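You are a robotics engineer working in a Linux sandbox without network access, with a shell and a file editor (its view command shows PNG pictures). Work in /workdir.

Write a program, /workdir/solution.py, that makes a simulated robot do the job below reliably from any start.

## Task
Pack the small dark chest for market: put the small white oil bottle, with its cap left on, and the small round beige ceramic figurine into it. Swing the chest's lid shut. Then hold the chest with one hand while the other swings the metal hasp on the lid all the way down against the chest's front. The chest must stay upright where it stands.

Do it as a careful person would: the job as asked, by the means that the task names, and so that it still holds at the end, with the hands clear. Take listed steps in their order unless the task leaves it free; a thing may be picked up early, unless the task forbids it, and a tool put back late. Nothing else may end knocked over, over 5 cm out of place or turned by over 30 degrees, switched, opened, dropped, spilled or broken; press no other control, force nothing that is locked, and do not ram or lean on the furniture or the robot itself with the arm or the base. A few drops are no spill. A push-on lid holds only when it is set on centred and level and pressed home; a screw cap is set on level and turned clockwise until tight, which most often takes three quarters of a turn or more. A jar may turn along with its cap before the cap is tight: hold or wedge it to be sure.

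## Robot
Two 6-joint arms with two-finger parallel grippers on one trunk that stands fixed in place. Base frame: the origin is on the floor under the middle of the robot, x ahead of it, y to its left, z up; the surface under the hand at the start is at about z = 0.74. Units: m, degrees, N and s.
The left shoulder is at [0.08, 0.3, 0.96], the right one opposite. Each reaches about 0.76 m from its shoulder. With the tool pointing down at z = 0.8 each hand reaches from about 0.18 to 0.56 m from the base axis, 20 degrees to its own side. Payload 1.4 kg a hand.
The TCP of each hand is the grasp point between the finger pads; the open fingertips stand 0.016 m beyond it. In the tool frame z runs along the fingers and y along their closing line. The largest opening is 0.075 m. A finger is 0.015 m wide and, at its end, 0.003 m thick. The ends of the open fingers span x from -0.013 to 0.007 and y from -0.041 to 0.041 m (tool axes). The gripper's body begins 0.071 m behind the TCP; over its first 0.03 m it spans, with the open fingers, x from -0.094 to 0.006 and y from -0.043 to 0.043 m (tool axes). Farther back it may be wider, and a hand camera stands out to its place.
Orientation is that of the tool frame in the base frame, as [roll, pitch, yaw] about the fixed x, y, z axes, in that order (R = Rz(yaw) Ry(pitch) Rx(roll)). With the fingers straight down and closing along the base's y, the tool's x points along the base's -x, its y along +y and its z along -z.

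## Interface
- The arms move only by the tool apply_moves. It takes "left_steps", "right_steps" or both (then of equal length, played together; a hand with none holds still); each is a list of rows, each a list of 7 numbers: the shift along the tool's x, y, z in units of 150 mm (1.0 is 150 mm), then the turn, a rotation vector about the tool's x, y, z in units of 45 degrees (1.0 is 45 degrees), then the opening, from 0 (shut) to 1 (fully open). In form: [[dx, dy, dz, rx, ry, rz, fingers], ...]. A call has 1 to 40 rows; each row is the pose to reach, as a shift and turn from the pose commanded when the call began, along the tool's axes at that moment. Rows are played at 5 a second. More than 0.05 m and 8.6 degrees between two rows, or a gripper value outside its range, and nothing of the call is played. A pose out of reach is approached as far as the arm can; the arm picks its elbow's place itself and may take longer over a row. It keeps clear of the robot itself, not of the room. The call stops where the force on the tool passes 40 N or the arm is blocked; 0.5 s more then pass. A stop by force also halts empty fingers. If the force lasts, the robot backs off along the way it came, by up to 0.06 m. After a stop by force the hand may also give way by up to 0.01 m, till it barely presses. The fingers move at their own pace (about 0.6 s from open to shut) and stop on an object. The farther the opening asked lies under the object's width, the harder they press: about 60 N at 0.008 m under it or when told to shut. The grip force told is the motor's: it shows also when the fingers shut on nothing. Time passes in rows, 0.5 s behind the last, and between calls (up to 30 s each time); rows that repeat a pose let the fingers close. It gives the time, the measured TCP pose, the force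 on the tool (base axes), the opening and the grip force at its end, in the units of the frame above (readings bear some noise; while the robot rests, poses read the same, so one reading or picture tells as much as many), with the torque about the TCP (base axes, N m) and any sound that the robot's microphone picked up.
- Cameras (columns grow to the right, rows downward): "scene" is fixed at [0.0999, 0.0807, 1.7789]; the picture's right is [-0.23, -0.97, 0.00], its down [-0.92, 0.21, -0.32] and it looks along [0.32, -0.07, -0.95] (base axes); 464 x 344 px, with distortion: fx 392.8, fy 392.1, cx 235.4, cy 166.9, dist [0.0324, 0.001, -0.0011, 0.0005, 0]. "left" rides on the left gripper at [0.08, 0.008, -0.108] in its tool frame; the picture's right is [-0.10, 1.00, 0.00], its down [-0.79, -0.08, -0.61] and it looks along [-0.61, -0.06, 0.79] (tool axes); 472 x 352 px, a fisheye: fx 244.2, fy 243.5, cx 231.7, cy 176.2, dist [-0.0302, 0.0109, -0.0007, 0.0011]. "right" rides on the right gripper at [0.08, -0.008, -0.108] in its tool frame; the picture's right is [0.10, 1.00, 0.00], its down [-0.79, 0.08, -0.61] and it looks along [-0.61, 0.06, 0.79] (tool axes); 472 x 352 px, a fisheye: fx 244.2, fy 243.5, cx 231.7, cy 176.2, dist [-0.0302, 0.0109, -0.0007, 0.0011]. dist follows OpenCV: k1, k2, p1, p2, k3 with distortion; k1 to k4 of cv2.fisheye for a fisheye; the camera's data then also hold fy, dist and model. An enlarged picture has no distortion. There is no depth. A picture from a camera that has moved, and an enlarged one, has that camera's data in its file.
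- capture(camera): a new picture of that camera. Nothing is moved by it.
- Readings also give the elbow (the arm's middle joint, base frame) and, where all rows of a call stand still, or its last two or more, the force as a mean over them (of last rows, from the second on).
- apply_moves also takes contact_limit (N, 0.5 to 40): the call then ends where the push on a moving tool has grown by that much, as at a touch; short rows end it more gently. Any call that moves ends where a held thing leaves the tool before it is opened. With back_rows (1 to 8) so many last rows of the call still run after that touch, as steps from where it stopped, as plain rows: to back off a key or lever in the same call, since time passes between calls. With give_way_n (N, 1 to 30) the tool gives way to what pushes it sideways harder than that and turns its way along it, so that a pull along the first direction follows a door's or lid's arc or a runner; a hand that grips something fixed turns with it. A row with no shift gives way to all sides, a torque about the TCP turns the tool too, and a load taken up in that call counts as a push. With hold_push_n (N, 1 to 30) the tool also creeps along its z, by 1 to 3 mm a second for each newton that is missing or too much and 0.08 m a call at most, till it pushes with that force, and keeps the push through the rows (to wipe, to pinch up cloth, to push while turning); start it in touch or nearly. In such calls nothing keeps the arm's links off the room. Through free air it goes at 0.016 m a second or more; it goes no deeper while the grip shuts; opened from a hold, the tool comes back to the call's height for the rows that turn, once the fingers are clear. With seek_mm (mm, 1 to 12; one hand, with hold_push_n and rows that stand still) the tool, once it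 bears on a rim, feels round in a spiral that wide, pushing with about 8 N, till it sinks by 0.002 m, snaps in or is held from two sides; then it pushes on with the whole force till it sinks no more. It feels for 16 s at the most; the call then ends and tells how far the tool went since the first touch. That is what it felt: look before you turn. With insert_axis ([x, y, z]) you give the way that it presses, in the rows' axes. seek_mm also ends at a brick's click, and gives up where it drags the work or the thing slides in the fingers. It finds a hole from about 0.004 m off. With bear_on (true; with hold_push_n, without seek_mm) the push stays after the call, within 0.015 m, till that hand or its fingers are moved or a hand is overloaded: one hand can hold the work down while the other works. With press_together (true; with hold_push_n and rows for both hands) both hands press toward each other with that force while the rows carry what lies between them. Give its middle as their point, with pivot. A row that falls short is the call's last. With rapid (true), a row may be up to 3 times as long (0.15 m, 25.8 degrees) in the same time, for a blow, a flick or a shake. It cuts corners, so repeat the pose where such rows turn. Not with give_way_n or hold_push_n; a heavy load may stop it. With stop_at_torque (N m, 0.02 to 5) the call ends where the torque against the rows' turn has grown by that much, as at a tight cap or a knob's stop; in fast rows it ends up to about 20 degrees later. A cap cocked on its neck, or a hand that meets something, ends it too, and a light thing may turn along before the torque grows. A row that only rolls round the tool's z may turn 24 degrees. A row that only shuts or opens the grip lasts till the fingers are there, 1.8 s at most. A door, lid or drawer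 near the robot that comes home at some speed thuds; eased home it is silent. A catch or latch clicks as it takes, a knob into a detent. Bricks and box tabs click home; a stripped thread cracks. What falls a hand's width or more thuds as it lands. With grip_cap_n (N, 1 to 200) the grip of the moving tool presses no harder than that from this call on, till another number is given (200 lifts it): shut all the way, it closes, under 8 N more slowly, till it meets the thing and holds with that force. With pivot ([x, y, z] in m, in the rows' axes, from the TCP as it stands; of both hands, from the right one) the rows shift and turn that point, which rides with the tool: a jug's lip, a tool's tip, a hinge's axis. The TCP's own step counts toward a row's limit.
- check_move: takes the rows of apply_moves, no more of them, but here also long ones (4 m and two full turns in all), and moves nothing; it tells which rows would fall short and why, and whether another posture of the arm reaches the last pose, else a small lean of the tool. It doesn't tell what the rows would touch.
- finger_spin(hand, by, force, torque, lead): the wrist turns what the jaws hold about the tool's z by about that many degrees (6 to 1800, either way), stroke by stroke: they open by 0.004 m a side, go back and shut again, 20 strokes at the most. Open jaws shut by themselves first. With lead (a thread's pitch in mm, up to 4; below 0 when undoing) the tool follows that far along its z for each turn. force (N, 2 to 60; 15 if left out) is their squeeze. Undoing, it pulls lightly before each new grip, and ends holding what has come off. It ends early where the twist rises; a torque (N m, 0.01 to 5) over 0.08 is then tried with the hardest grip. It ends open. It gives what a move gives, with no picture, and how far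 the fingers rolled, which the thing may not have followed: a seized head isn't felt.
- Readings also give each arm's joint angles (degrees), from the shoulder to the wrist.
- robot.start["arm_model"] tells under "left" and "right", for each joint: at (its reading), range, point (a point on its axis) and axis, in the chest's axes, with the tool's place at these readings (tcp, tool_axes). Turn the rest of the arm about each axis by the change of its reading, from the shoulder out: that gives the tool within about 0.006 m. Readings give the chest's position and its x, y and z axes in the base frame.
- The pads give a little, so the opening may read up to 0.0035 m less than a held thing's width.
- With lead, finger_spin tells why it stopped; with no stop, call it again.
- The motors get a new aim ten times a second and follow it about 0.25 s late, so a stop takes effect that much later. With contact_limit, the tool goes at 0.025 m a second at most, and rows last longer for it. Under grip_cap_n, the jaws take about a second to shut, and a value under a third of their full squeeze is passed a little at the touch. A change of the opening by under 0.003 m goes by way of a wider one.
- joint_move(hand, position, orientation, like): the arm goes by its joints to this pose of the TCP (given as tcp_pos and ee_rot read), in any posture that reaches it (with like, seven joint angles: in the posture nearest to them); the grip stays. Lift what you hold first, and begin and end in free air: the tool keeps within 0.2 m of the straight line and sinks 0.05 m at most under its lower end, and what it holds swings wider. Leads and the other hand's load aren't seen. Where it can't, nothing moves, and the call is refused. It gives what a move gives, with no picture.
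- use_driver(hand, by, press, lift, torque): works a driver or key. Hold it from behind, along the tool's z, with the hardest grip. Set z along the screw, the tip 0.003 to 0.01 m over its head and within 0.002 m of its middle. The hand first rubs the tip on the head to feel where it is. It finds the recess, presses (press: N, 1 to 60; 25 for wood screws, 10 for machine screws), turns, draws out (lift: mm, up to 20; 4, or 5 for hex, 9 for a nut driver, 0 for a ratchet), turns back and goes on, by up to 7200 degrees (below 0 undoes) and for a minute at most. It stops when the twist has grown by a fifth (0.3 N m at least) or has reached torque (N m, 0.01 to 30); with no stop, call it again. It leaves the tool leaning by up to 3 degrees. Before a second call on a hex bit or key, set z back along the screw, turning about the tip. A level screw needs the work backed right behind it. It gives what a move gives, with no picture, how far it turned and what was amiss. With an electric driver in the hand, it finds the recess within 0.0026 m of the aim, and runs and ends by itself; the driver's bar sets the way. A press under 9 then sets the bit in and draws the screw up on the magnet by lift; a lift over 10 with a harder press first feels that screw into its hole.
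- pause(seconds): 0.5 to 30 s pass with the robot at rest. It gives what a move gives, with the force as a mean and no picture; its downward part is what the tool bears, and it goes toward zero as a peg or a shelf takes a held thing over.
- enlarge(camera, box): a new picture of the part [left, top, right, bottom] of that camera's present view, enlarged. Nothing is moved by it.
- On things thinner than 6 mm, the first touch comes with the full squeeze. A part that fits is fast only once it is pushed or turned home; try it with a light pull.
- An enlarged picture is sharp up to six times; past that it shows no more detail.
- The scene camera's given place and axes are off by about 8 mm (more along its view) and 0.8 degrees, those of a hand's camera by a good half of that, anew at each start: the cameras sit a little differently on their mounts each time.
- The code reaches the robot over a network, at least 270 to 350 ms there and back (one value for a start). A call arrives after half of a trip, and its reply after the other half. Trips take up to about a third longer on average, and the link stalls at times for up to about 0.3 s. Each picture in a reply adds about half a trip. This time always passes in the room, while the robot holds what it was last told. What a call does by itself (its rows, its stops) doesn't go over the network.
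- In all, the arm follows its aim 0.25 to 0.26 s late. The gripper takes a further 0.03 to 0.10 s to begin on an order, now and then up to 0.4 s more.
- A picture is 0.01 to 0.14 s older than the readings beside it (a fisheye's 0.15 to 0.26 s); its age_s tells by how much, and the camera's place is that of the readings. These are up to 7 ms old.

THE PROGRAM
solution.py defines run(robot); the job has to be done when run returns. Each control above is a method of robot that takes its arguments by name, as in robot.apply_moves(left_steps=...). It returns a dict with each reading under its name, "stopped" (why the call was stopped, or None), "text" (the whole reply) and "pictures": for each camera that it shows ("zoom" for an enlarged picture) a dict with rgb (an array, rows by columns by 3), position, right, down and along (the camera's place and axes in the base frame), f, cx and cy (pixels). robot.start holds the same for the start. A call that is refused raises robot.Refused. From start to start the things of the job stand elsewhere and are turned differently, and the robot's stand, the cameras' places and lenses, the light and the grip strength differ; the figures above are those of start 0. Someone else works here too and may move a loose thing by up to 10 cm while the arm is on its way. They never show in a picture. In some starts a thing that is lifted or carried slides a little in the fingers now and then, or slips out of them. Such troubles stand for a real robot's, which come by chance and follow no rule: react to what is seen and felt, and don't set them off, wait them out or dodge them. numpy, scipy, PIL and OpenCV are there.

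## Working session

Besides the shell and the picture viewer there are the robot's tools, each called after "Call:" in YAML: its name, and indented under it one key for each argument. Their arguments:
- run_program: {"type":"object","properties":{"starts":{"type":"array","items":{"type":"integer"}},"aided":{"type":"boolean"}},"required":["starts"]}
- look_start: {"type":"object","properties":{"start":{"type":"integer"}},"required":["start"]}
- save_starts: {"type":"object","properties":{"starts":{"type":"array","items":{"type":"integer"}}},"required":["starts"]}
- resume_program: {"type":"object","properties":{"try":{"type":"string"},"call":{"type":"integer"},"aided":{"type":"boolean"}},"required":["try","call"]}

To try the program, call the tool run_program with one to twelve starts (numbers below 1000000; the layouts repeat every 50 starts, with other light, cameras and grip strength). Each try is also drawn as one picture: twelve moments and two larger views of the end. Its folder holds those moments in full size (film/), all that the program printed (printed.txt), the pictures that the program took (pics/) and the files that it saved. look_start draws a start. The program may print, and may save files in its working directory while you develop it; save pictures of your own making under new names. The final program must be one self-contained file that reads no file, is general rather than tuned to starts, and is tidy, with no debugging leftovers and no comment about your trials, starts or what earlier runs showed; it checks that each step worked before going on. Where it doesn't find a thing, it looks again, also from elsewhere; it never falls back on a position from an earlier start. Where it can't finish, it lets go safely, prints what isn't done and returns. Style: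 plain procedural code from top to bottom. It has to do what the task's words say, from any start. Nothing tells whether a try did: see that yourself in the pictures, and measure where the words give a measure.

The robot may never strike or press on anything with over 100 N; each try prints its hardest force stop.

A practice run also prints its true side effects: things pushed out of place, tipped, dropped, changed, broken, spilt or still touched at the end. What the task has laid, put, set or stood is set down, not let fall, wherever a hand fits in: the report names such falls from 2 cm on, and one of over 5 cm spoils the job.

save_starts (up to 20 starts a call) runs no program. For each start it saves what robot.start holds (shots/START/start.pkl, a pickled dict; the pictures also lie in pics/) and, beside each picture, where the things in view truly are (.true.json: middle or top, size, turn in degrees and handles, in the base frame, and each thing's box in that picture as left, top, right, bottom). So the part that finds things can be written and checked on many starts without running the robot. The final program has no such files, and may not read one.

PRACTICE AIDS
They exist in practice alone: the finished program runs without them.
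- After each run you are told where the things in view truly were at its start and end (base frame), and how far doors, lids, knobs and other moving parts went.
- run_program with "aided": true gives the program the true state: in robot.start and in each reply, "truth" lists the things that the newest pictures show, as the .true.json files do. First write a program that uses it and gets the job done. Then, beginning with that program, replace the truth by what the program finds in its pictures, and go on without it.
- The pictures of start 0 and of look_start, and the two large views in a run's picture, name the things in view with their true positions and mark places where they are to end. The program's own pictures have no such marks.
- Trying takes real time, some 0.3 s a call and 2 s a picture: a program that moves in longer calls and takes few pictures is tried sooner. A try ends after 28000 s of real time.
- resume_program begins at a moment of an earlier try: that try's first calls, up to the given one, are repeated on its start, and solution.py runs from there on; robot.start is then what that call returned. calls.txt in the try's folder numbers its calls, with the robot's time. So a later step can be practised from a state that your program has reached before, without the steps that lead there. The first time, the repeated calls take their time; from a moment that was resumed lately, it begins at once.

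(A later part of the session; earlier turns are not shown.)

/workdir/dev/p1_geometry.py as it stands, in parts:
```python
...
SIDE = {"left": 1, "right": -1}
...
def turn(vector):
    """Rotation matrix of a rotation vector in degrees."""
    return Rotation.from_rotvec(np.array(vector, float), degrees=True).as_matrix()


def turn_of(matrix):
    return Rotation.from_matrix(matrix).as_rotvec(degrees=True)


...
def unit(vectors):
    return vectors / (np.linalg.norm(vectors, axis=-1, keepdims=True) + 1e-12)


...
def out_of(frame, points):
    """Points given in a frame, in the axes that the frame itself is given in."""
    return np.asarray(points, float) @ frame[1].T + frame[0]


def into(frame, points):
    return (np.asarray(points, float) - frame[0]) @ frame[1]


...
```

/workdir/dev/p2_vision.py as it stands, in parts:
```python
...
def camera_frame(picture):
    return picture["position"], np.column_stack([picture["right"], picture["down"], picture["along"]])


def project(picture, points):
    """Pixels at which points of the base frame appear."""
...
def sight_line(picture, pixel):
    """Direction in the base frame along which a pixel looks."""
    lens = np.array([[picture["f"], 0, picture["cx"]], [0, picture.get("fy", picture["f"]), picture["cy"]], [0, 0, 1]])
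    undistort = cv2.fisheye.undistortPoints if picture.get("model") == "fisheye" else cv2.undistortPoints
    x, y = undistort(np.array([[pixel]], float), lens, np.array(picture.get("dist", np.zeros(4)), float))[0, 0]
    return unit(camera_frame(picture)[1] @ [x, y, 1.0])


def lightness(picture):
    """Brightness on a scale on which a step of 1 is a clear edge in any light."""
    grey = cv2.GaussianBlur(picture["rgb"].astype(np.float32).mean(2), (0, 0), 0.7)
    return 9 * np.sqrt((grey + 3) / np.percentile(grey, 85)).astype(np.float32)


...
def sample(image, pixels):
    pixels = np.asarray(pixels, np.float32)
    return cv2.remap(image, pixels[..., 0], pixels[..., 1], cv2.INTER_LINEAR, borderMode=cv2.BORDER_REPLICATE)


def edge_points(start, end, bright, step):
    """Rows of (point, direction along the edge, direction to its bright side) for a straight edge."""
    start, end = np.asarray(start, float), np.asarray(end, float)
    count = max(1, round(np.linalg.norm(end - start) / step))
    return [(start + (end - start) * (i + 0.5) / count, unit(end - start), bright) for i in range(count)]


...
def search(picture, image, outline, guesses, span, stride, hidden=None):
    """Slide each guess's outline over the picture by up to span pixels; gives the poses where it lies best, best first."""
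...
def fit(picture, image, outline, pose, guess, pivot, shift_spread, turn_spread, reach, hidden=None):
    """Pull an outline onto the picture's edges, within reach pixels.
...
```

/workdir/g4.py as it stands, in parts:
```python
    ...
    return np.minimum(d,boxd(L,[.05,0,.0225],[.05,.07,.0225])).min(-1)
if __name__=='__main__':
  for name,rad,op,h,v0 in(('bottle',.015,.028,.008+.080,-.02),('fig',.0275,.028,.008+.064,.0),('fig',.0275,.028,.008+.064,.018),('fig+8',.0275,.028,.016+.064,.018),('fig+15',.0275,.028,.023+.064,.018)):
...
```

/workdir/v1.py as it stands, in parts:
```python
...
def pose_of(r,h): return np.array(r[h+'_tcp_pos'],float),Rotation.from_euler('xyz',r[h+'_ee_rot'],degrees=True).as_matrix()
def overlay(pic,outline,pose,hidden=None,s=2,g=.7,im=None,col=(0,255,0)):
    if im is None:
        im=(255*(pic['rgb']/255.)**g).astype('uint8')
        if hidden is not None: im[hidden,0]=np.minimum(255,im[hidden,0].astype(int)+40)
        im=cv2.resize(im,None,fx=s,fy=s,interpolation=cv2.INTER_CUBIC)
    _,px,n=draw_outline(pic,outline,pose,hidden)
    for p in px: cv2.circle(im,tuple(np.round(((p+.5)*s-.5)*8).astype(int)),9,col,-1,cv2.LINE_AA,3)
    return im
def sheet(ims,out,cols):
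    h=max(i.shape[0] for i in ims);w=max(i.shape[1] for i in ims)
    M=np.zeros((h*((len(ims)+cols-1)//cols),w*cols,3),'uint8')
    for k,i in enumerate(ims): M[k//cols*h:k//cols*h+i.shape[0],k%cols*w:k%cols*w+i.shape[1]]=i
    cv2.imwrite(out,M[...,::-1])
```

View /workdir/pics/a.png

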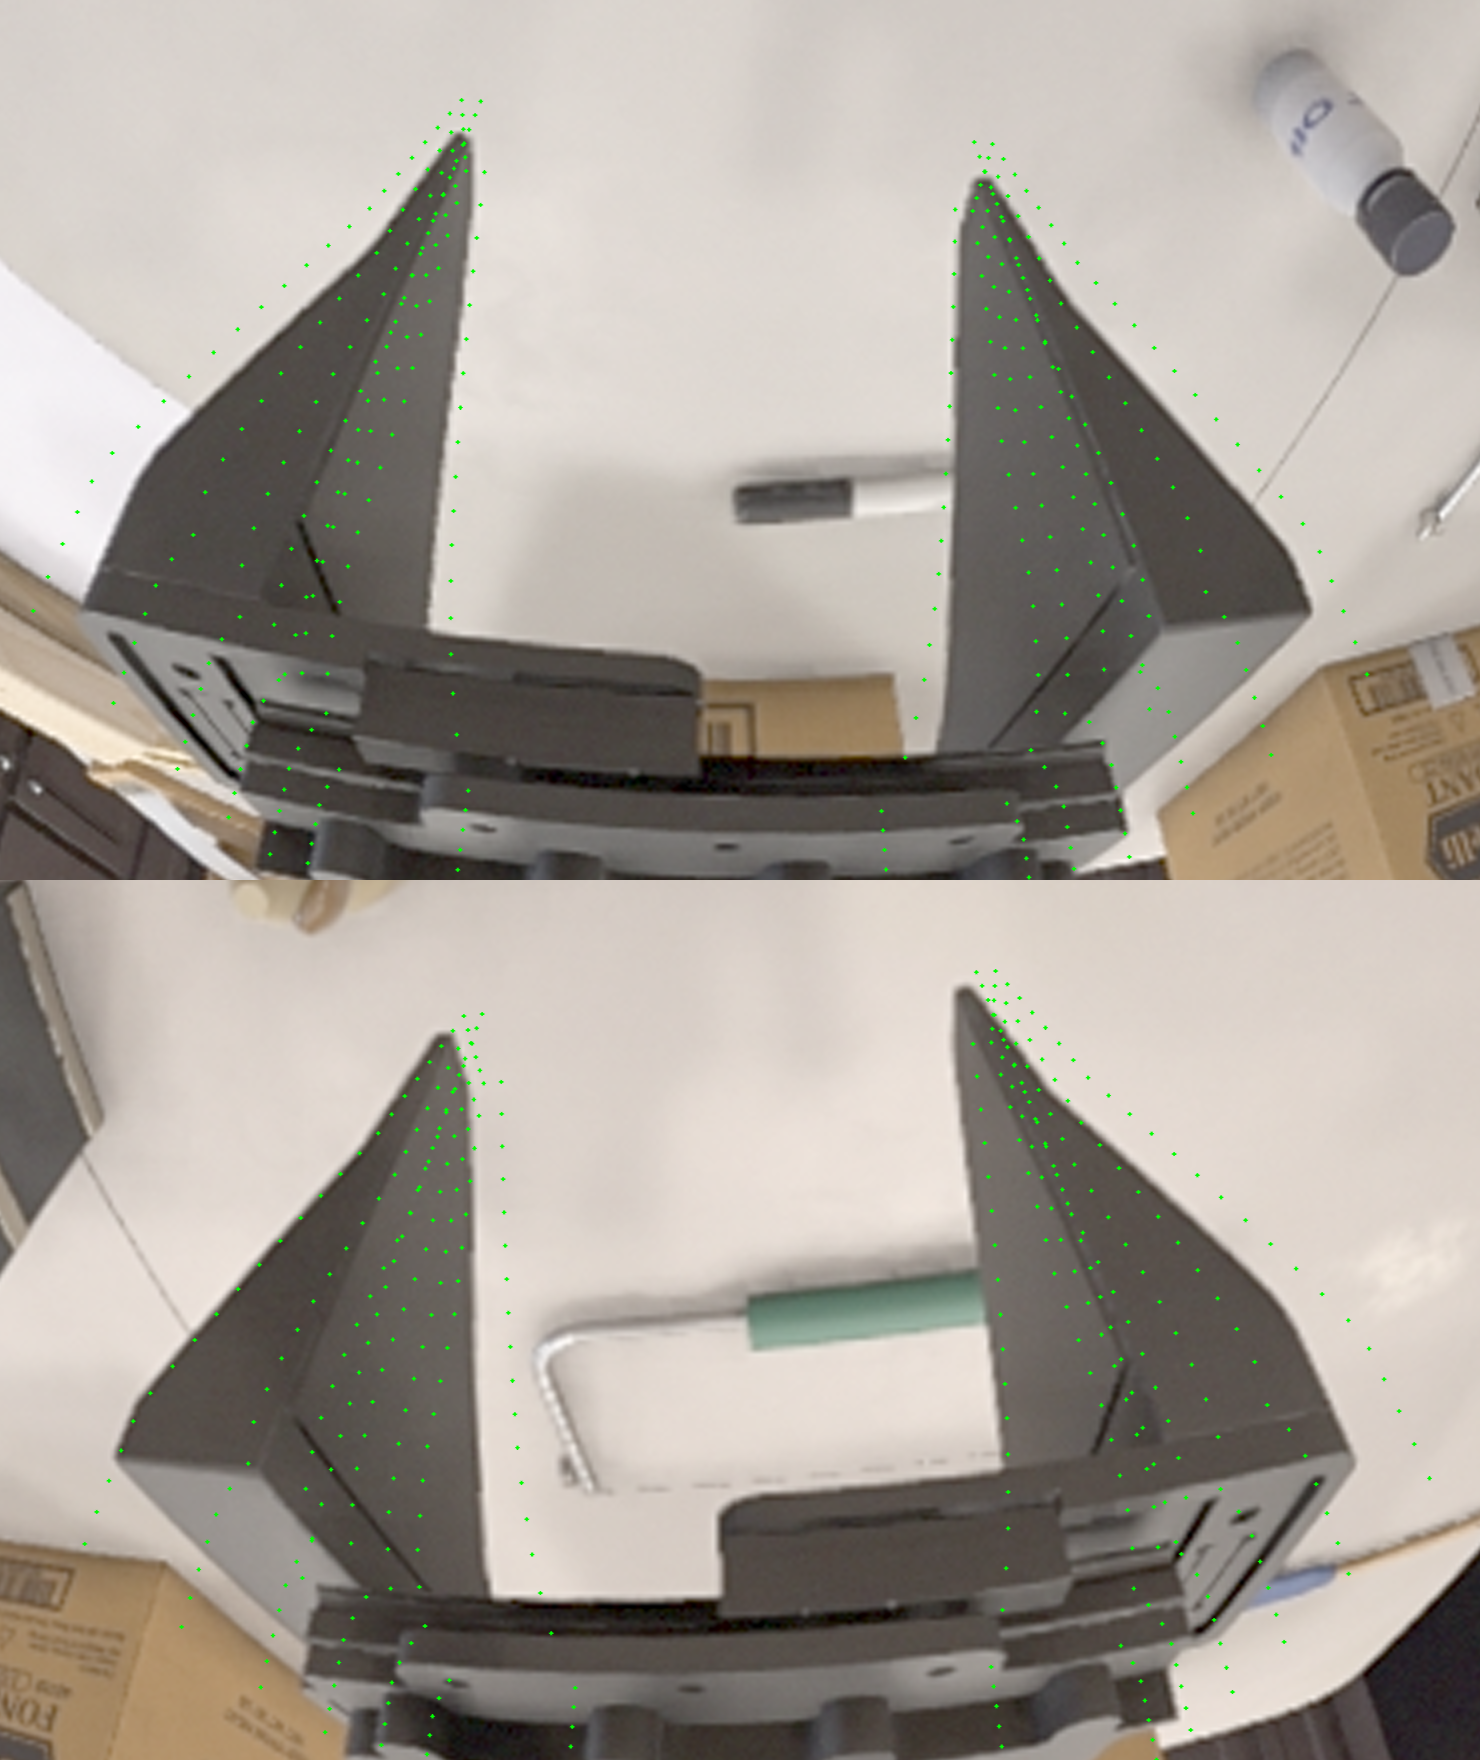

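```bash
cd /workdir; cat > t3.py <<'E'
from v1 import *
from scipy.optimize import least_squares
P=[]
for s in range(40):
    d=pickle.load(open(f'shots/{s}/start.pkl','rb'))
    for h in SIDE:
        pic=d['pictures'][h]; tool=pose_of(d,h)
        P.append((s,h,pic,tool,d[h+'_opening']))
for h in SIDE:
    a=np.array([into(t,p['position']) for s,hh,p,t,o in P if hh==h]); print(h,a.mean(0).round(4),a.std(0).round(4))
    a=np.array([turn_of(t[1].T@camera_frame(p)[1]) for s,hh,p,t,o in P if hh==h]); print(a.mean(0).round(2),a.std(0).round(2))
    print({(p['f'],p['cx'],p['cy'],p['rgb'].shape,tuple(p['dist'])) for s,hh,p,t,o in P if hh==h}, {o for s,hh,p,t,o in P if hh==h})
    print(np.array([t[1].T@camera_frame(p)[1] for s,hh,p,t,o in P if hh==h]).mean(0).T.round(4))
E
python3 t3.py
```

```text
left [ 0.0796  0.0078 -0.108 ] [0.0008 0.0002 0.001 ]
[-28.44 -31.36  91.75] [0.07 0.07 0.05]
{(244.2, 231.7, 176.2, (352, 472, 3), (np.float64(-0.0302), np.float64(0.0109), np.float64(-0.0007), np.float64(0.0011)))} {0.075, 0.0748, 0.0749, 0.0751, 0.0745, 0.0754, 0.0752, 0.0746, 0.0747}
[[-0.0972  0.9953  0.0001]
 [-0.7871 -0.0768 -0.612 ]
 [-0.6091 -0.0596  0.7908]]
right [ 0.0798 -0.0076 -0.1074] [0.0007 0.0007 0.0002]
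[-30.57 -27.71  81.09] [0.07 0.06 0.06]
{(244.2, 231.7, 176.2, (352, 472, 3), (np.float64(-0.0302), np.float64(0.0109), np.float64(-0.0007), np.float64(0.0011)))} {0.0751, 0.0748, 0.0749, 0.075, 0.0755, 0.0752, 0.0747, 0.0746}
[[ 0.0977  0.9952 -0.0001]
 [-0.7871  0.0772 -0.612 ]
 [-0.6091  0.0598  0.7908]]
```

```bash
cd /workdir; cat > t3.py <<'E'
from v1 import *
for s in range(14):
    d=pickle.load(open(f'shots/{s}/start.pkl','rb'))
    print(s,[(into(pose_of(d,h),d['pictures'][h]['position'])*1000).round(1) for h in SIDE],d['left_tcp_pos'],d['right_tcp_pos'],d['pictures']['right']['position'])
log=pickle.load(open('runs/010_start7/log.pkl','rb'))
for i,(n,k,r) in enumerate(log):
    if n=='apply_moves': last=r
    if n=='capture':
        h=k['camera']; pic=r['pictures'][h]; t=pose_of(last,h); print(i,h,(into(t,pic['position'])*1000).round(1),turn_of(t[1].T@camera_frame(pic)[1]).round(1),pic.get('age_s'),list(r.keys()) if i<9 else '')
E
python3 t3.py
```

```text
0 [array([  80. ,    8.1, -108. ]), array([  81.1,   -7.6, -107.5])] [0.3964, 0.3005, 0.8851] [0.3975, -0.3005, 0.884] [ 0.3162 -0.309   0.9913]
1 [array([  80.1,    7.8, -108.2]), array([  80.8,   -7.4, -107.6])] [0.2612, 0.5951, 0.8869] [0.3982, -0.2981, 0.8844] [ 0.3171 -0.3064  0.9917]
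2 [array([  79.8,    7.9, -108. ]), array([  79.2,   -8. , -107.6])] [0.3995, 0.299, 0.8854] [0.3974, -0.3026, 0.8843] [ 0.3182 -0.3102  0.9919]
3 [array([  79.6,    7.7, -108.1]), array([  78.9,   -7.4, -107.4])] [0.399, 0.3012, 0.8841] [0.3993, -0.2977, 0.8746] [ 0.3194 -0.3065  0.9811]
4 [array([  79.6,    7.7, -108.2]), array([  79.5,   -6.8, -107.4])] [0.3974, 0.2986, 0.8852] [0.3971, -0.2972, 0.8843] [ 0.3177 -0.3056  0.9916]
5 [array([  80. ,    7.6, -108.1]), array([  80.6,   -8.8, -107.4])] [0.3927, 0.2972, 0.8918] [0.397, -0.3006, 0.8842] [ 0.3164 -0.3101  0.9915]
6 [array([  79.4,    8.1, -108.1]), array([  79.7,   -6.4, -107.2])] [0.398, 0.3031, 0.8862] [0.3976, -0.2996, 0.8848] [ 0.3178 -0.307   0.9918]
7 [array([  79.8,    8. , -108. ]), array([  79.1,   -7.3, -107.3])] [0.3935, 0.2994, 0.8899] [0.3997, -0.3011, 0.8843] [ 0.3195 -0.3088  0.9907]
8 [array([  79.7,    7.9, -108.2]), array([  79.1,   -7.8, -107.7])] [0.3981, 0.3031, 0.8857] [0.398, -0.3032, 0.8842] [ 0.3185 -0.3102  0.9917]
9 [array([  79.5,    8.1, -108.1]), array([  80.3,   -6.6, -107.6])] [0.3971, 0.2995, 0.8855] [0.3977, -0.3021, 0.8844] [ 0.317  -0.3087  0.9917]
10 [array([  80.2,    7.5, -108.2]), array([  78.7,   -8.1, -107.7])] [0.3997, 0.2987, 0.8858] [0.3965, -0.2991, 0.8846] [ 0.3178 -0.3082  0.9922]
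11 [array([  79.7,    7.9, -108.2]), array([  79.2,   -8. , -107.4])] [0.3971, 0.2974, 0.8841] [0.3981, -0.2975, 0.8747] [ 0.3186 -0.3069  0.9818]
12 [array([  74.5,    7.5, -101.6]), array([  79.2,   -7.4, -107.4])] [0.3983, 0.3025, 0.8863] [0.3975, -0.3023, 0.8845] [ 0.3181 -0.3093  0.9918]
13 [array([  79.7,    7.9, -107.7]), array([  79.3,   -7. , -107.6])] [0.3971, 0.2998, 0.8863] [0.3979, -0.2975, 0.8844] [ 0.3181 -0.3058  0.9915]
8 left [  79.1    8.  -108. ] [-28.5 -31.4  91.8] 0.242 ['stopped', 'text', 'taken', 'truth', 'pictures']
10 left [  79.4    8.  -107.8] [-28.5 -31.4  91.8] 0.251 
12 left [  79.6    7.8 -108. ] [-28.6 -31.4  91.7] 0.224 
14 left [  79.3    8.2 -107.9] [-28.5 -31.4  91.8] 0.224 
16 left [  79.4    7.8 -107.9] [-28.5 -31.5  91.7] 0.227 
18 left [  79.3    7.6 -108.3] [-28.5 -31.4  91.8] 0.257 
20 left [  79.5    7.5 -108.3] [-28.6 -31.4  91.7] 0.242 
22 left [  79.1    7.7 -108.1] [-28.5 -31.4  91.8] 0.229 
24 left [  79.4    7.6 -107.7] [-28.6 -31.4  91.7] 0.245 
26 left [  79.5    7.8 -107.7] [-28.5 -31.4  91.8] 0.255 
28 left [  79.5    8.  -108. ] [-28.5 -31.4  91.8] 0.228 
30 left [  79.4    8.  -107.9] [-28.5 -31.4  91.8] 0.232 
32 left [  79.2    8.  -107.9] [-28.4 -31.5  91.8] 0.228 
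34 left [  80.     8.1 -108.2] [-28.5 -31.4  91.9] 0.241 
36 left [  79.7    7.8 -108.1] [-28.5 -31.4  91.8] 0.246 
38 left [  79.6    8.1 -108.1] [-28.5 -31.5  91.8] 0.23 
41 left [  79.4    8.1 -108. ] [-28.5 -31.5  91.8] 0.243 
44 left [  79.4    8.  -107.9] [-28.5 -31.5  91.8] 0.257 
47 left [  79.4    7.6 -108.1] [-28.5 -31.4  91.8] 0.233 
53 right [  79.4   -8.4 -107. ] [-30.6 -27.8  81. ] 0.188 
55 right [  79.3   -8.3 -106.6] [-30.6 -27.7  81. ] 0.181 
57 right [  79.2   -7.7 -107.1] [-30.6 -27.8  81.1] 0.157 
59 right [  79.8   -7.9 -107. ] [-30.7 -27.8  81. ] 0.164 
61 right [  79.2   -7.3 -107. ] [-30.6 -27.9  81. ] 0.177 
63 right [  79.5   -7.4 -107.2] [-30.6 -27.8  81. ] 0.176 
65 right [  79.4   -7.2 -107.1] [-30.7 -27.8  81. ] 0.189 
67 right [  79.6   -6.7 -107.1] [-30.6 -27.8  81.1] 0.158 
69 right [  80.2   -7.3 -107. ] [-30.6 -27.8  81.1] 0.175 
71 right [  79.9   -7.3 -106.7] [-30.5 -27.8  81. ] 0.188 
73 right [  79.2   -7.6 -106.7] [-30.5 -27.8  81. ] 0.188 
75 right [  79.6   -8.3 -107. ] [-30.5 -27.7  81. ] 0.174 
77 right [  80.    -8.1 -106.9] [-30.6 -27.7  81. ] 0.171 
79 right [  79.5   -8.  -106.9] [-30.6 -27.8  81. ] 0.158 
81 right [  80.3   -8.1 -106.9] [-30.6 -27.7  81.1] 0.169 
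83 right [  79.2   -8.2 -107. ] [-30.5 -27.8  81. ] 0.177 
86 right [  79.6   -7.4 -106.9] [-30.6 -27.9  81. ] 0.156 
89 right [  79.5   -7.4 -107.1] [-30.6 -27.8  81. ] 0.18 
92 right [  79.4   -7.6 -107.1] [-30.6 -27.7  81.1] 0.176 
```

```bash
cd /workdir; cat > t3.py <<'E'
from v1 import *
import matplotlib; matplotlib.use('Agg'); import matplotlib.pyplot as plt
OUT=[(0.0135,0.0025),(-0.012,0.007),(-0.05,0.0235),(-0.06,0.025)]   # z, thickness at x=0.006
INN=[(0.0135,0.0),(0.012,-0.010),(-0.012,-0.031),(-0.03,-0.047),(-0.042,-0.062)]  # z, x at inner face
def outline(o,OUT=OUT,INN=INN,XO=0.006):
    rows=[]
    for sd in(1,-1):
        a=[(XO,sd*(o/2+t),z) for z,t in OUT]; b=[(x,sd*o/2,z) for z,x in INN]
        for p,q in zip(a,a[1:]): rows+=edge_points(p,q,(0,sd,0),0.003)
        for p,q in zip(b,b[1:]): rows+=edge_points(p,q,(0,-sd,0),0.004)
        rows+=edge_points((XO,sd*(o/2+0.0005),OUT[0][0]+.001),(XO,sd*(o/2+0.002),OUT[0][0]+.001),(1,0,1),0.0005)
    return np.array(rows)
if __name__=='__main__':
  ims=[];res={h:[] for h in SIDE};pts={h:[] for h in SIDE}
  for s in range(40):
    d=pickle.load(open(f'shots/{s}/start.pkl','rb'))
    for h in SIDE:
        pic=d['pictures'][h]; tool=pose_of(d,h); rows=outline(0.075); ol=lambda e:rows; img=lightness(pic)
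        (p,g),=search(pic,img,ol,[tool],24,2)
        p=(p[0]+(p[1]-tool[1])@[0,0,-.02],tool[1])
        P,share,cnt=fit(pic,img,ol,p,tool,pic['position'],.005,.5,10)
        P,share,cnt=fit(pic,img,ol,P,tool,pic['position'],.005,.5,5)
        dc=into(P,pic['position'])-into(tool,pic['position'])
        res[h].append([*dc*1000,*turn_of(P[1].T@tool[1]),share])
        if s in(0,3,12,5): ims.append(overlay(pic,ol,P,s=3,g=.5)[330:1000,150:1300])
        # back-project dark/bright edges
        e=cv2.Canny((255*(pic['rgb'].mean(2)/255)**.6).astype('uint8'),60,120); ys,xs=np.nonzero(e)
        K=np.array([[pic['f'],0,pic['cx']],[0,pic['fy'],pic['cy']],[0,0,1]])
        u=cv2.fisheye.undistortPoints(np.stack([xs,ys],1)[None].astype(float),K,np.array(pic['dist']))[0]
        ray=np.c_[u,np.ones(len(u))]@camera_frame(pic)[1].T@P[1]; eye=into(P,pic['position'])
        pts[h].append((eye,ray))
  for h in SIDE:
    a=np.array(res[h]); print(h,a.mean(0).round(2),a.std(0).round(2),a.min(0).round(2),a.max(0).round(2))
  sheet(ims[:4],'pics/a.png',2)
  fig,ax=plt.subplots(2,3,figsize=(18,13))
  for k,h in enumerate(SIDE):
    for eye,ray in pts[h]:
        X=eye+ray*((0.006-eye[0])/ray[:,0])[:,None]; m=(ray[:,0]<0)
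        ax[k,0].plot(abs(X[m,1])*1000-37.5,X[m,2]*1000,'k,',alpha=.4)
        for j,sd in enumerate((1,-1)):
            t=(sd*.0375-eye[1])/ray[:,1]; X=eye+ray*t[:,None]; m=t>0
            ax[k,1+j].plot(X[m,0]*1000,X[m,2]*1000,'k,',alpha=.4); ax[k,1+j].set_xlim(-80,20); ax[k,1+j].set_ylim(-70,25)
    ax[k,0].set_xlim(-10,35); ax[k,0].set_ylim(-70,25)
  for a in ax.flat: a.grid(alpha=.3)
  plt.tight_layout(); plt.savefig('pics/b.png',dpi=85)
E
python3 t3.py
```

```text
Traceback (most recent call last):
  File "/workdir/t3.py", line 2, in <module>
    import matplotlib; matplotlib.use('Agg'); import matplotlib.pyplot as plt
    ^^^^^^^^^^^^^^^^^
ModuleNotFoundError: No module named 'matplotlib'
```

```bash
cd /workdir; python3 - <<'E'
s=open('t3.py').read()
s=s.replace("import matplotlib; matplotlib.use('Agg'); import matplotlib.pyplot as plt\n","")
i=s.index("  fig,ax=")
s=s[:i]+'''  def plot(A,x0,x1,y0,y1,k=7):
    im=np.full((int((y1-y0)*k),int((x1-x0)*k),3),255,'float32')
    for x in range(int(np.ceil(x0/10))*10,int(x1),10): im[:,int((x-x0)*k)]=(200,200,255); cv2.putText(im,str(x),(int((x-x0)*k),12),0,.4,(0,0,255))
    for y in range(int(np.ceil(y0/10))*10,int(y1),10): im[min(im.shape[0]-1,int((y1-y)*k))]=(200,200,255); cv2.putText(im,str(y),(0,int((y1-y)*k)),0,.4,(0,0,255))
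    H=np.histogram2d(y1-A[:,1],A[:,0]-x0,bins=im.shape[:2],range=[[0,y1-y0],[0,x1-x0]])[0]
    return (im*np.exp(-.35*H)[...,None]).astype('uint8')
  ims=[]
  for k,h in enumerate(SIDE):
    A=[[],[],[]]
    for eye,ray in pts[h]:
        X=eye+ray*((0.006-eye[0])/ray[:,0])[:,None]; m=(ray[:,0]<0)
        A[0].append(np.c_[abs(X[m,1])*1000-37.5,X[m,2]*1000])
        for j,sd in enumerate((1,-1)):
            t=(sd*.0375-eye[1])/ray[:,1]; X=eye+ray*t[:,None]; m=t>0
            A[1+j].append(X[m][:,[0,2]]*1000)
    ims+=[plot(np.vstack(A[0]),-15,40,-70,25),plot(np.vstack(A[1]),-70,15,-70,25),plot(np.vstack(A[2]),-70,15,-70,25)]
  sheet(ims,'pics/b.png',3)
'''
open('t3.py','w').write(s)
E
python3 t3.py
```

```text
left [-1.16  0.19  2.61 -0.03 -0.23  0.01  0.63] [3.97 2.74 5.07 0.26 0.16 0.14 0.07] [ -9.28  -5.31 -12.08  -0.66  -0.56  -0.38   0.39] [10.33  6.64 13.01  0.73  0.13  0.36  0.72]
right [-0.82  0.63  3.25 -0.11 -0.23  0.04  0.67] [4.11 2.42 3.87 0.2  0.15 0.1  0.02] [-7.59 -4.93 -4.26 -0.57 -0.51 -0.18  0.61] [ 8.31  6.35 12.83  0.34  0.18  0.32  0.71]
```

View /workdir/pics/b.png

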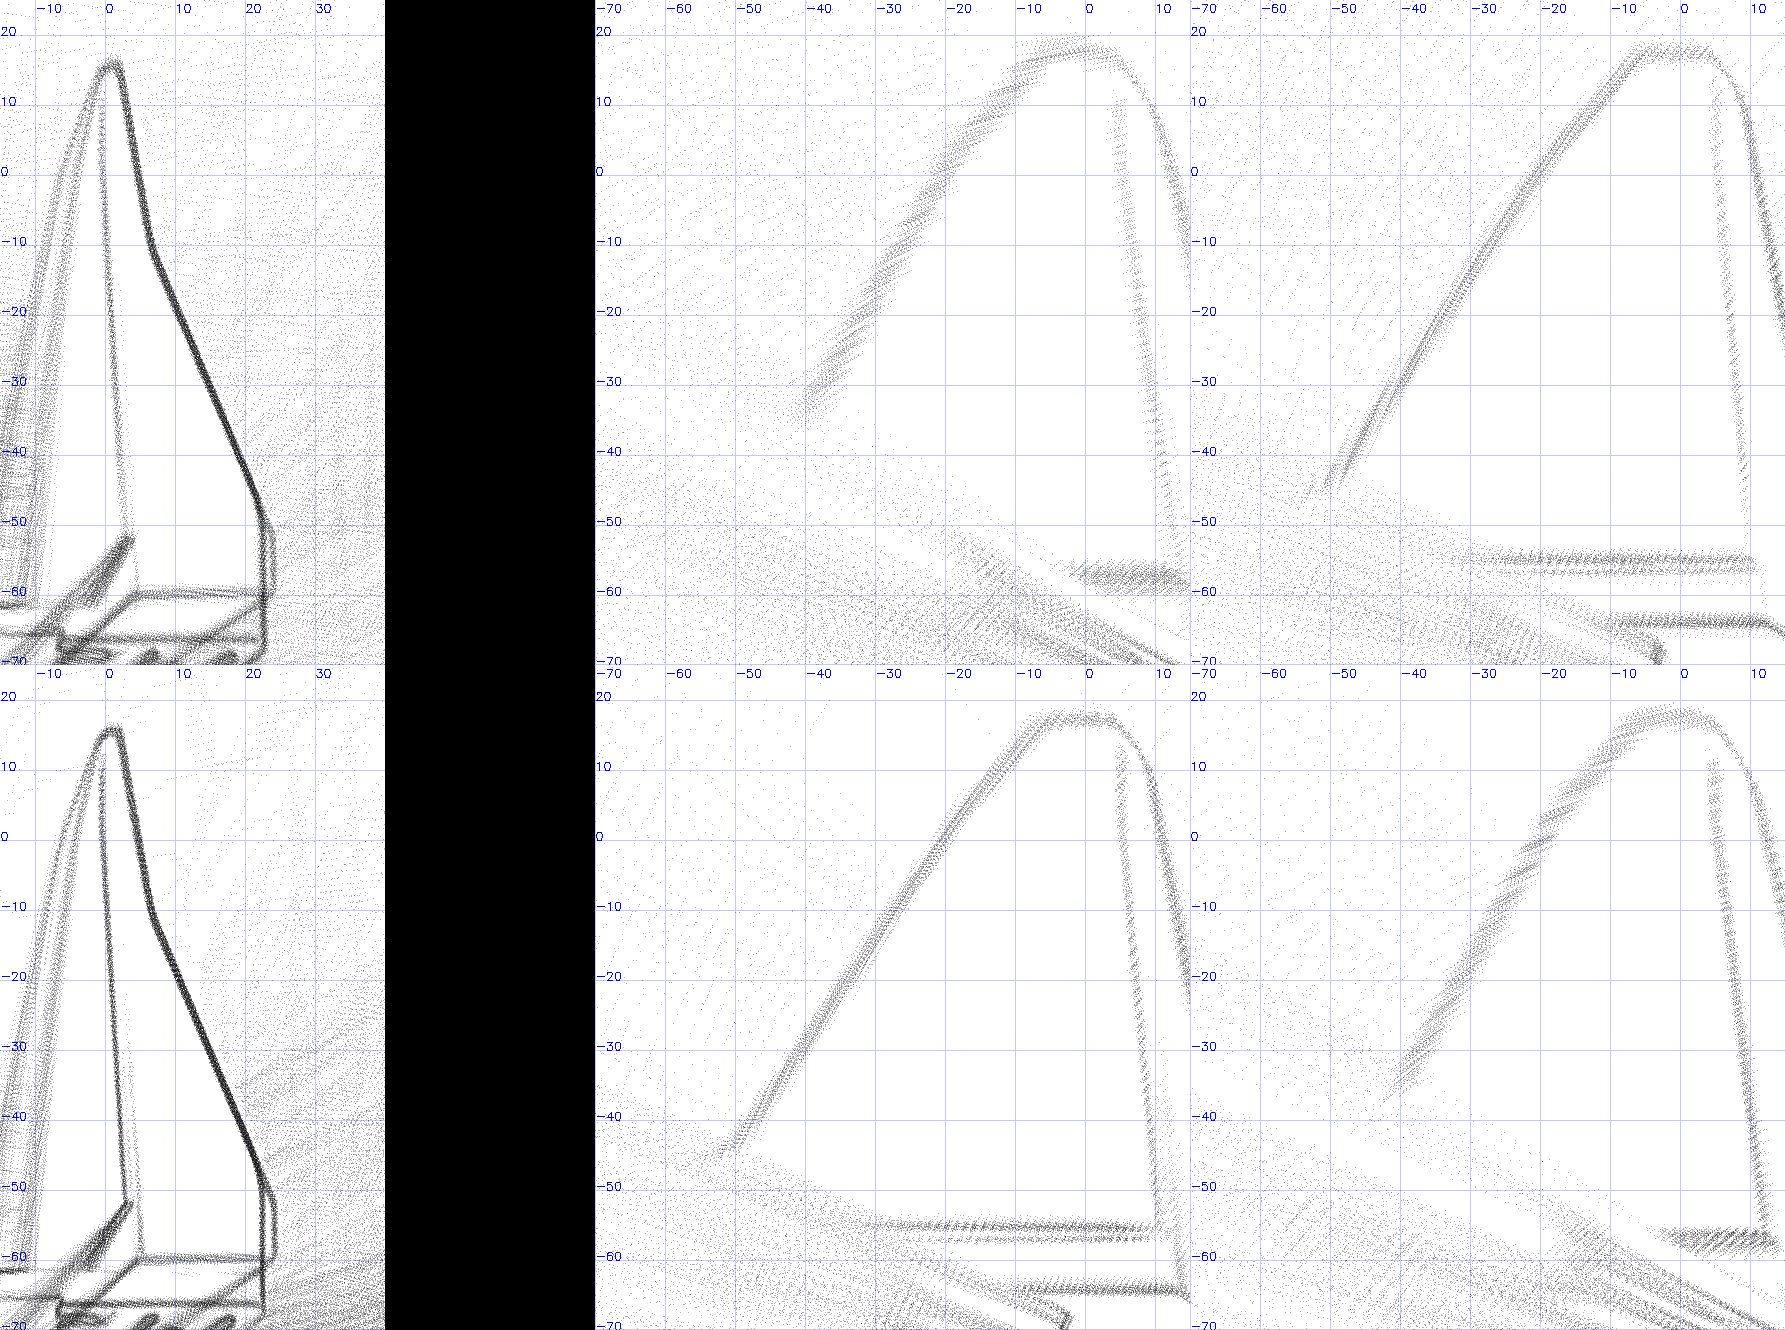

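```bash
cd /workdir; cat > t4.py <<'E'
from v1 import *
from scipy.optimize import least_squares
# vertices: outer (z,t) on x=XO ; inner (z,x) on y=o/2
XO=0.006
ZO=[0.012,-0.013,-0.048]; TO=[0.0025,0.007,0.022]
ZI=[0.012,0.0,-0.03]; XI=[-0.010,-0.02,-0.04]
TIP=0.016
def outline(o,ZO,TO,ZI,XI,TIP,lab=False):
    rows=[];L=[]
    for sd in(1,-1):
        a=[(XO,sd*(o/2+t),z) for z,t in zip(ZO,TO)]; b=[(x,sd*o/2,z) for z,x in zip(ZI,XI)]
        for k,(p,q) in enumerate(zip(a,a[1:])): r=edge_points(p,q,(0,sd,0),0.003); rows+=r; L+=[('o',k)]*len(r)
        for k,(p,q) in enumerate(zip(b,b[1:])): r=edge_points(p,q,(0,-sd,0),0.004); rows+=r; L+=[('i',k)]*len(r)
        r=edge_points((XO,sd*(o/2+0.0007),TIP),(XO,sd*(o/2+0.0015),TIP),(1,0,1),0.0003); rows+=r; L+=[('t',0)]*len(r)
    return (np.array(rows),L) if lab else np.array(rows)
D=[]
for s in range(40):
    d=pickle.load(open(f'shots/{s}/start.pkl','rb'))
    for h in SIDE: D.append((s,h,d['pictures'][h],pose_of(d,h),lightness(d['pictures'][h])))
for it in range(4):
    rows,L=outline(.075,ZO,TO,ZI,XI,TIP,True); ol=lambda e:rows; R=[];Ps=[]
    for s,h,pic,tool,img in D:
        (p,g),=search(pic,img,ol,[tool],24,2)
        p=(p[0]+(p[1]-tool[1])@[0,0,-.02],tool[1])
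        P,share,cnt=fit(pic,img,ol,p,tool,pic['position'],.005,.4,10)
        P,share,cnt=fit(pic,img,ol,P,tool,pic['position'],.005,.4,4)
        R.append([*(into(P,pic['position'])-into(tool,pic['position']))*1000,*turn_of(P[1].T@tool[1]),share]);Ps.append(P)
    R=np.array(R); print('mean',R.mean(0).round(2),'sd',R.std(0).round(2),'minshare',R[:,6].min().round(2), 'L',R[::2].mean(0).round(1),'R',R[1::2].mean(0).round(1))
    m=R.mean(0); pts={}
    for (s,h,pic,tool,img),P in zip(D,Ps):
        px,al,br=(project(pic,out_of(P,rows[:,0]+sh)) for sh in(0,1e-4*rows[:,1],1e-4*rows[:,2]))
        n=unit((al-px)@[[0,1],[-1,0]]); n*=np.sign(np.sum(n*(br-px),1))[:,None]
        off=np.arange(-5,5.01,.25); pr=sample(img,px[:,None]+off[:,None]*n[:,None]); st=pr[:,4:]-pr[:,:-4]; oo=off[2:-2]
        k=st.argmax(1); hgt=st.max(1); c=np.maximum(st-.6*hgt[:,None],0)*(abs(oo-oo[k,None])<=2)+1e-9; ms=c@oo/c.sum(1)
        e=px+ms[:,None]*n
        eye=into(P,pic['position'])-m[:3]/1000; Rc=turn(-m[3:6])@P[1].T
        for (kind,j),p,hh,r in zip(L,e,hgt,rows):
            if hh<.5: continue
            ray=Rc@sight_line(pic,p); sd=np.sign(r[0][1])
            if kind=='i': X=eye+ray*(sd*.0375-eye[1])/ray[1]; pts.setdefault((kind,j),[]).append((X[2],X[0],sd*SIDE[h]))
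            else: X=eye+ray*(XO-eye[0])/ray[0]; pts.setdefault((kind,j),[]).append((X[2],abs(X[1])-.0375,sd*SIDE[h]))
    ln={}
    for k,v in pts.items():
        v=np.array(v)
        if k[0]=='t': TIP=np.median(v[:,0]); print('tip sd',v[:,0].std().round(4));continue
        f=least_squares(lambda c:np.polyval(c,v[:,0])-v[:,1],np.polyfit(v[:,0],v[:,1],1),loss='cauchy',f_scale=.0005); ln[k]=f.x
        if it==3: print(k,np.median(abs(f.fun)).round(4),[np.median(f.fun[v[:,2]==q]).round(4) for q in(1,-1)])
    z=(ln['o',1][1]-ln['o',0][1])/(ln['o',0][0]-ln['o',1][0]); ZO=[.012,z,-.046]; TO=[np.polyval(ln['o',0],.012),np.polyval(ln['o',0],z),np.polyval(ln['o',1],-.046)]
    XI=[np.polyval(ln['i',0],ZI[0]),(np.polyval(ln['i',0],ZI[1])+np.polyval(ln['i',1],ZI[1]))/2,np.polyval(ln['i',1],ZI[2])]
    print(np.round(ZO,4),np.round(TO,4),np.round(ZI,4),np.round(XI,4),round(TIP,4))
print(np.round(R[:12],1))
E
python3 t4.py
```

```text
mean [-1.82  0.36  2.36 -0.08  0.14  0.01  0.96] sd [3.99 2.59 4.54 0.2  0.12 0.12 0.08] minshare 0.56 L [-1.9  0.1  2.  -0.1  0.1  0.   0.9] R [-1.7  0.7  2.7 -0.1  0.2 -0.   1. ]
tip sd 0.0003
[ 0.012  -0.0118 -0.046 ] [0.0032 0.0076 0.0218] [ 0.012  0.    -0.03 ] [-0.0105 -0.017  -0.0379] 0.0154
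mean [-0.3   0.37  0.61 -0.07  0.02  0.01  0.96] sd [4.06 2.64 4.52 0.2  0.11 0.13 0.08] minshare 0.51 L [-0.4  0.2  0.3 -0.   0.   0.   0.9] R [-0.2  0.5  1.  -0.1  0.  -0.   1. ]
tip sd 0.0003
[ 0.012  -0.0117 -0.046 ] [0.0032 0.0075 0.0218] [ 0.012  0.    -0.03 ] [-0.011  -0.0169 -0.0371] 0.0153
mean [ 0.    0.22  0.33 -0.07 -0.02  0.01  0.95] sd [4.22 2.83 4.48 0.2  0.12 0.13 0.1 ] minshare 0.26 L [ 0.  -0.  -0.1  0.  -0.   0.   0.9] R [-0.   0.5  0.7 -0.1 -0.  -0.   1. ]
tip sd 0.0004
[ 0.012  -0.0117 -0.046 ] [0.0032 0.0073 0.0216] [ 0.012  0.    -0.03 ] [-0.0103 -0.017  -0.0359] 0.015
mean [ 0.01  0.23 -0.01 -0.07 -0.03  0.01  0.95] sd [4.21 2.83 4.49 0.2  0.12 0.13 0.1 ] minshare 0.26 L [ 0.1 -0.1 -0.4 -0.  -0.   0.   0.9] R [-0.   0.5  0.4 -0.1 -0.  -0.   1. ]
('o', 0) 0.0003 [np.float64(0.0), np.float64(0.0)]
('o', 1) 0.0003 [np.float64(-0.0), np.float64(0.0)]
('i', 0) 0.0015 [np.float64(0.0001), np.float64(-0.0001)]
('i', 1) 0.0015 [np.float64(-0.002), np.float64(-0.0002)]
tip sd 0.0004
[ 0.012  -0.0116 -0.046 ] [0.0032 0.0073 0.0216] [ 0.012  0.    -0.03 ] [-0.01   -0.0169 -0.0359] 0.0151
[[ 1.7  1.9 -5.5 -0.1 -0.   0.1  1. ]
 [ 2.4  0.1  4.3 -0.2  0.2 -0.1  1. ]
 [-0.4 -2.2 -3.3 -0.5  0.1  0.3  0.8]
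 [-0.6  4.7 -3.7 -0.3 -0.1  0.1  1. ]
 [ 4.4  0.5 -3.8  0.  -0.3 -0.   1. ]
 [-3.4  2.4  5.1  0.1 -0.1 -0.2  1. ]
 [ 0.5  3.4  2.3 -0.3  0.   0.1  1. ]
 [-2.2 -1.9  3.  -0.1 -0.   0.   1. ]
 [-6.3  1.9  3.6  0.1 -0.3 -0.1  1. ]
 [ 3.3 -0.8 -4.1 -0.1  0.  -0.1  1. ]
 [-8.6 -4.  10.1 -0.   0.   0.1  0.9]
 [-6.8  1.4 -1.1  0.  -0.1 -0.1  1. ]]
```

```bash
cd /workdir; cat >> t4.py <<'E'
ims=[]
for i in np.argsort(R[:,6])[:6]:
    s,h,pic,tool,img=D[i]; print(s,h,R[i].round(2)); ims.append(overlay(pic,ol,Ps[i],s=2,g=.5)[150:650,50:900])
sheet(ims,'pics/a.png',2)
E
python3 t4.py | tail -6
```

```text
25 left [10.16 -8.98  0.61 -0.04  0.22  0.14  0.26]
6 left [-3.33  2.25  2.09 -0.12 -0.16  0.02  0.6 ]
20 left [ 0.78  0.4   1.58 -0.14  0.05  0.14  0.69]
15 left [-4.43 -0.88  0.08  0.09 -0.01 -0.09  0.7 ]
1 left [-0.41 -2.23 -3.26 -0.51  0.06  0.33  0.82]
8 left [-6.52 -1.33  8.55  0.5  -0.02 -0.37  0.87]
```

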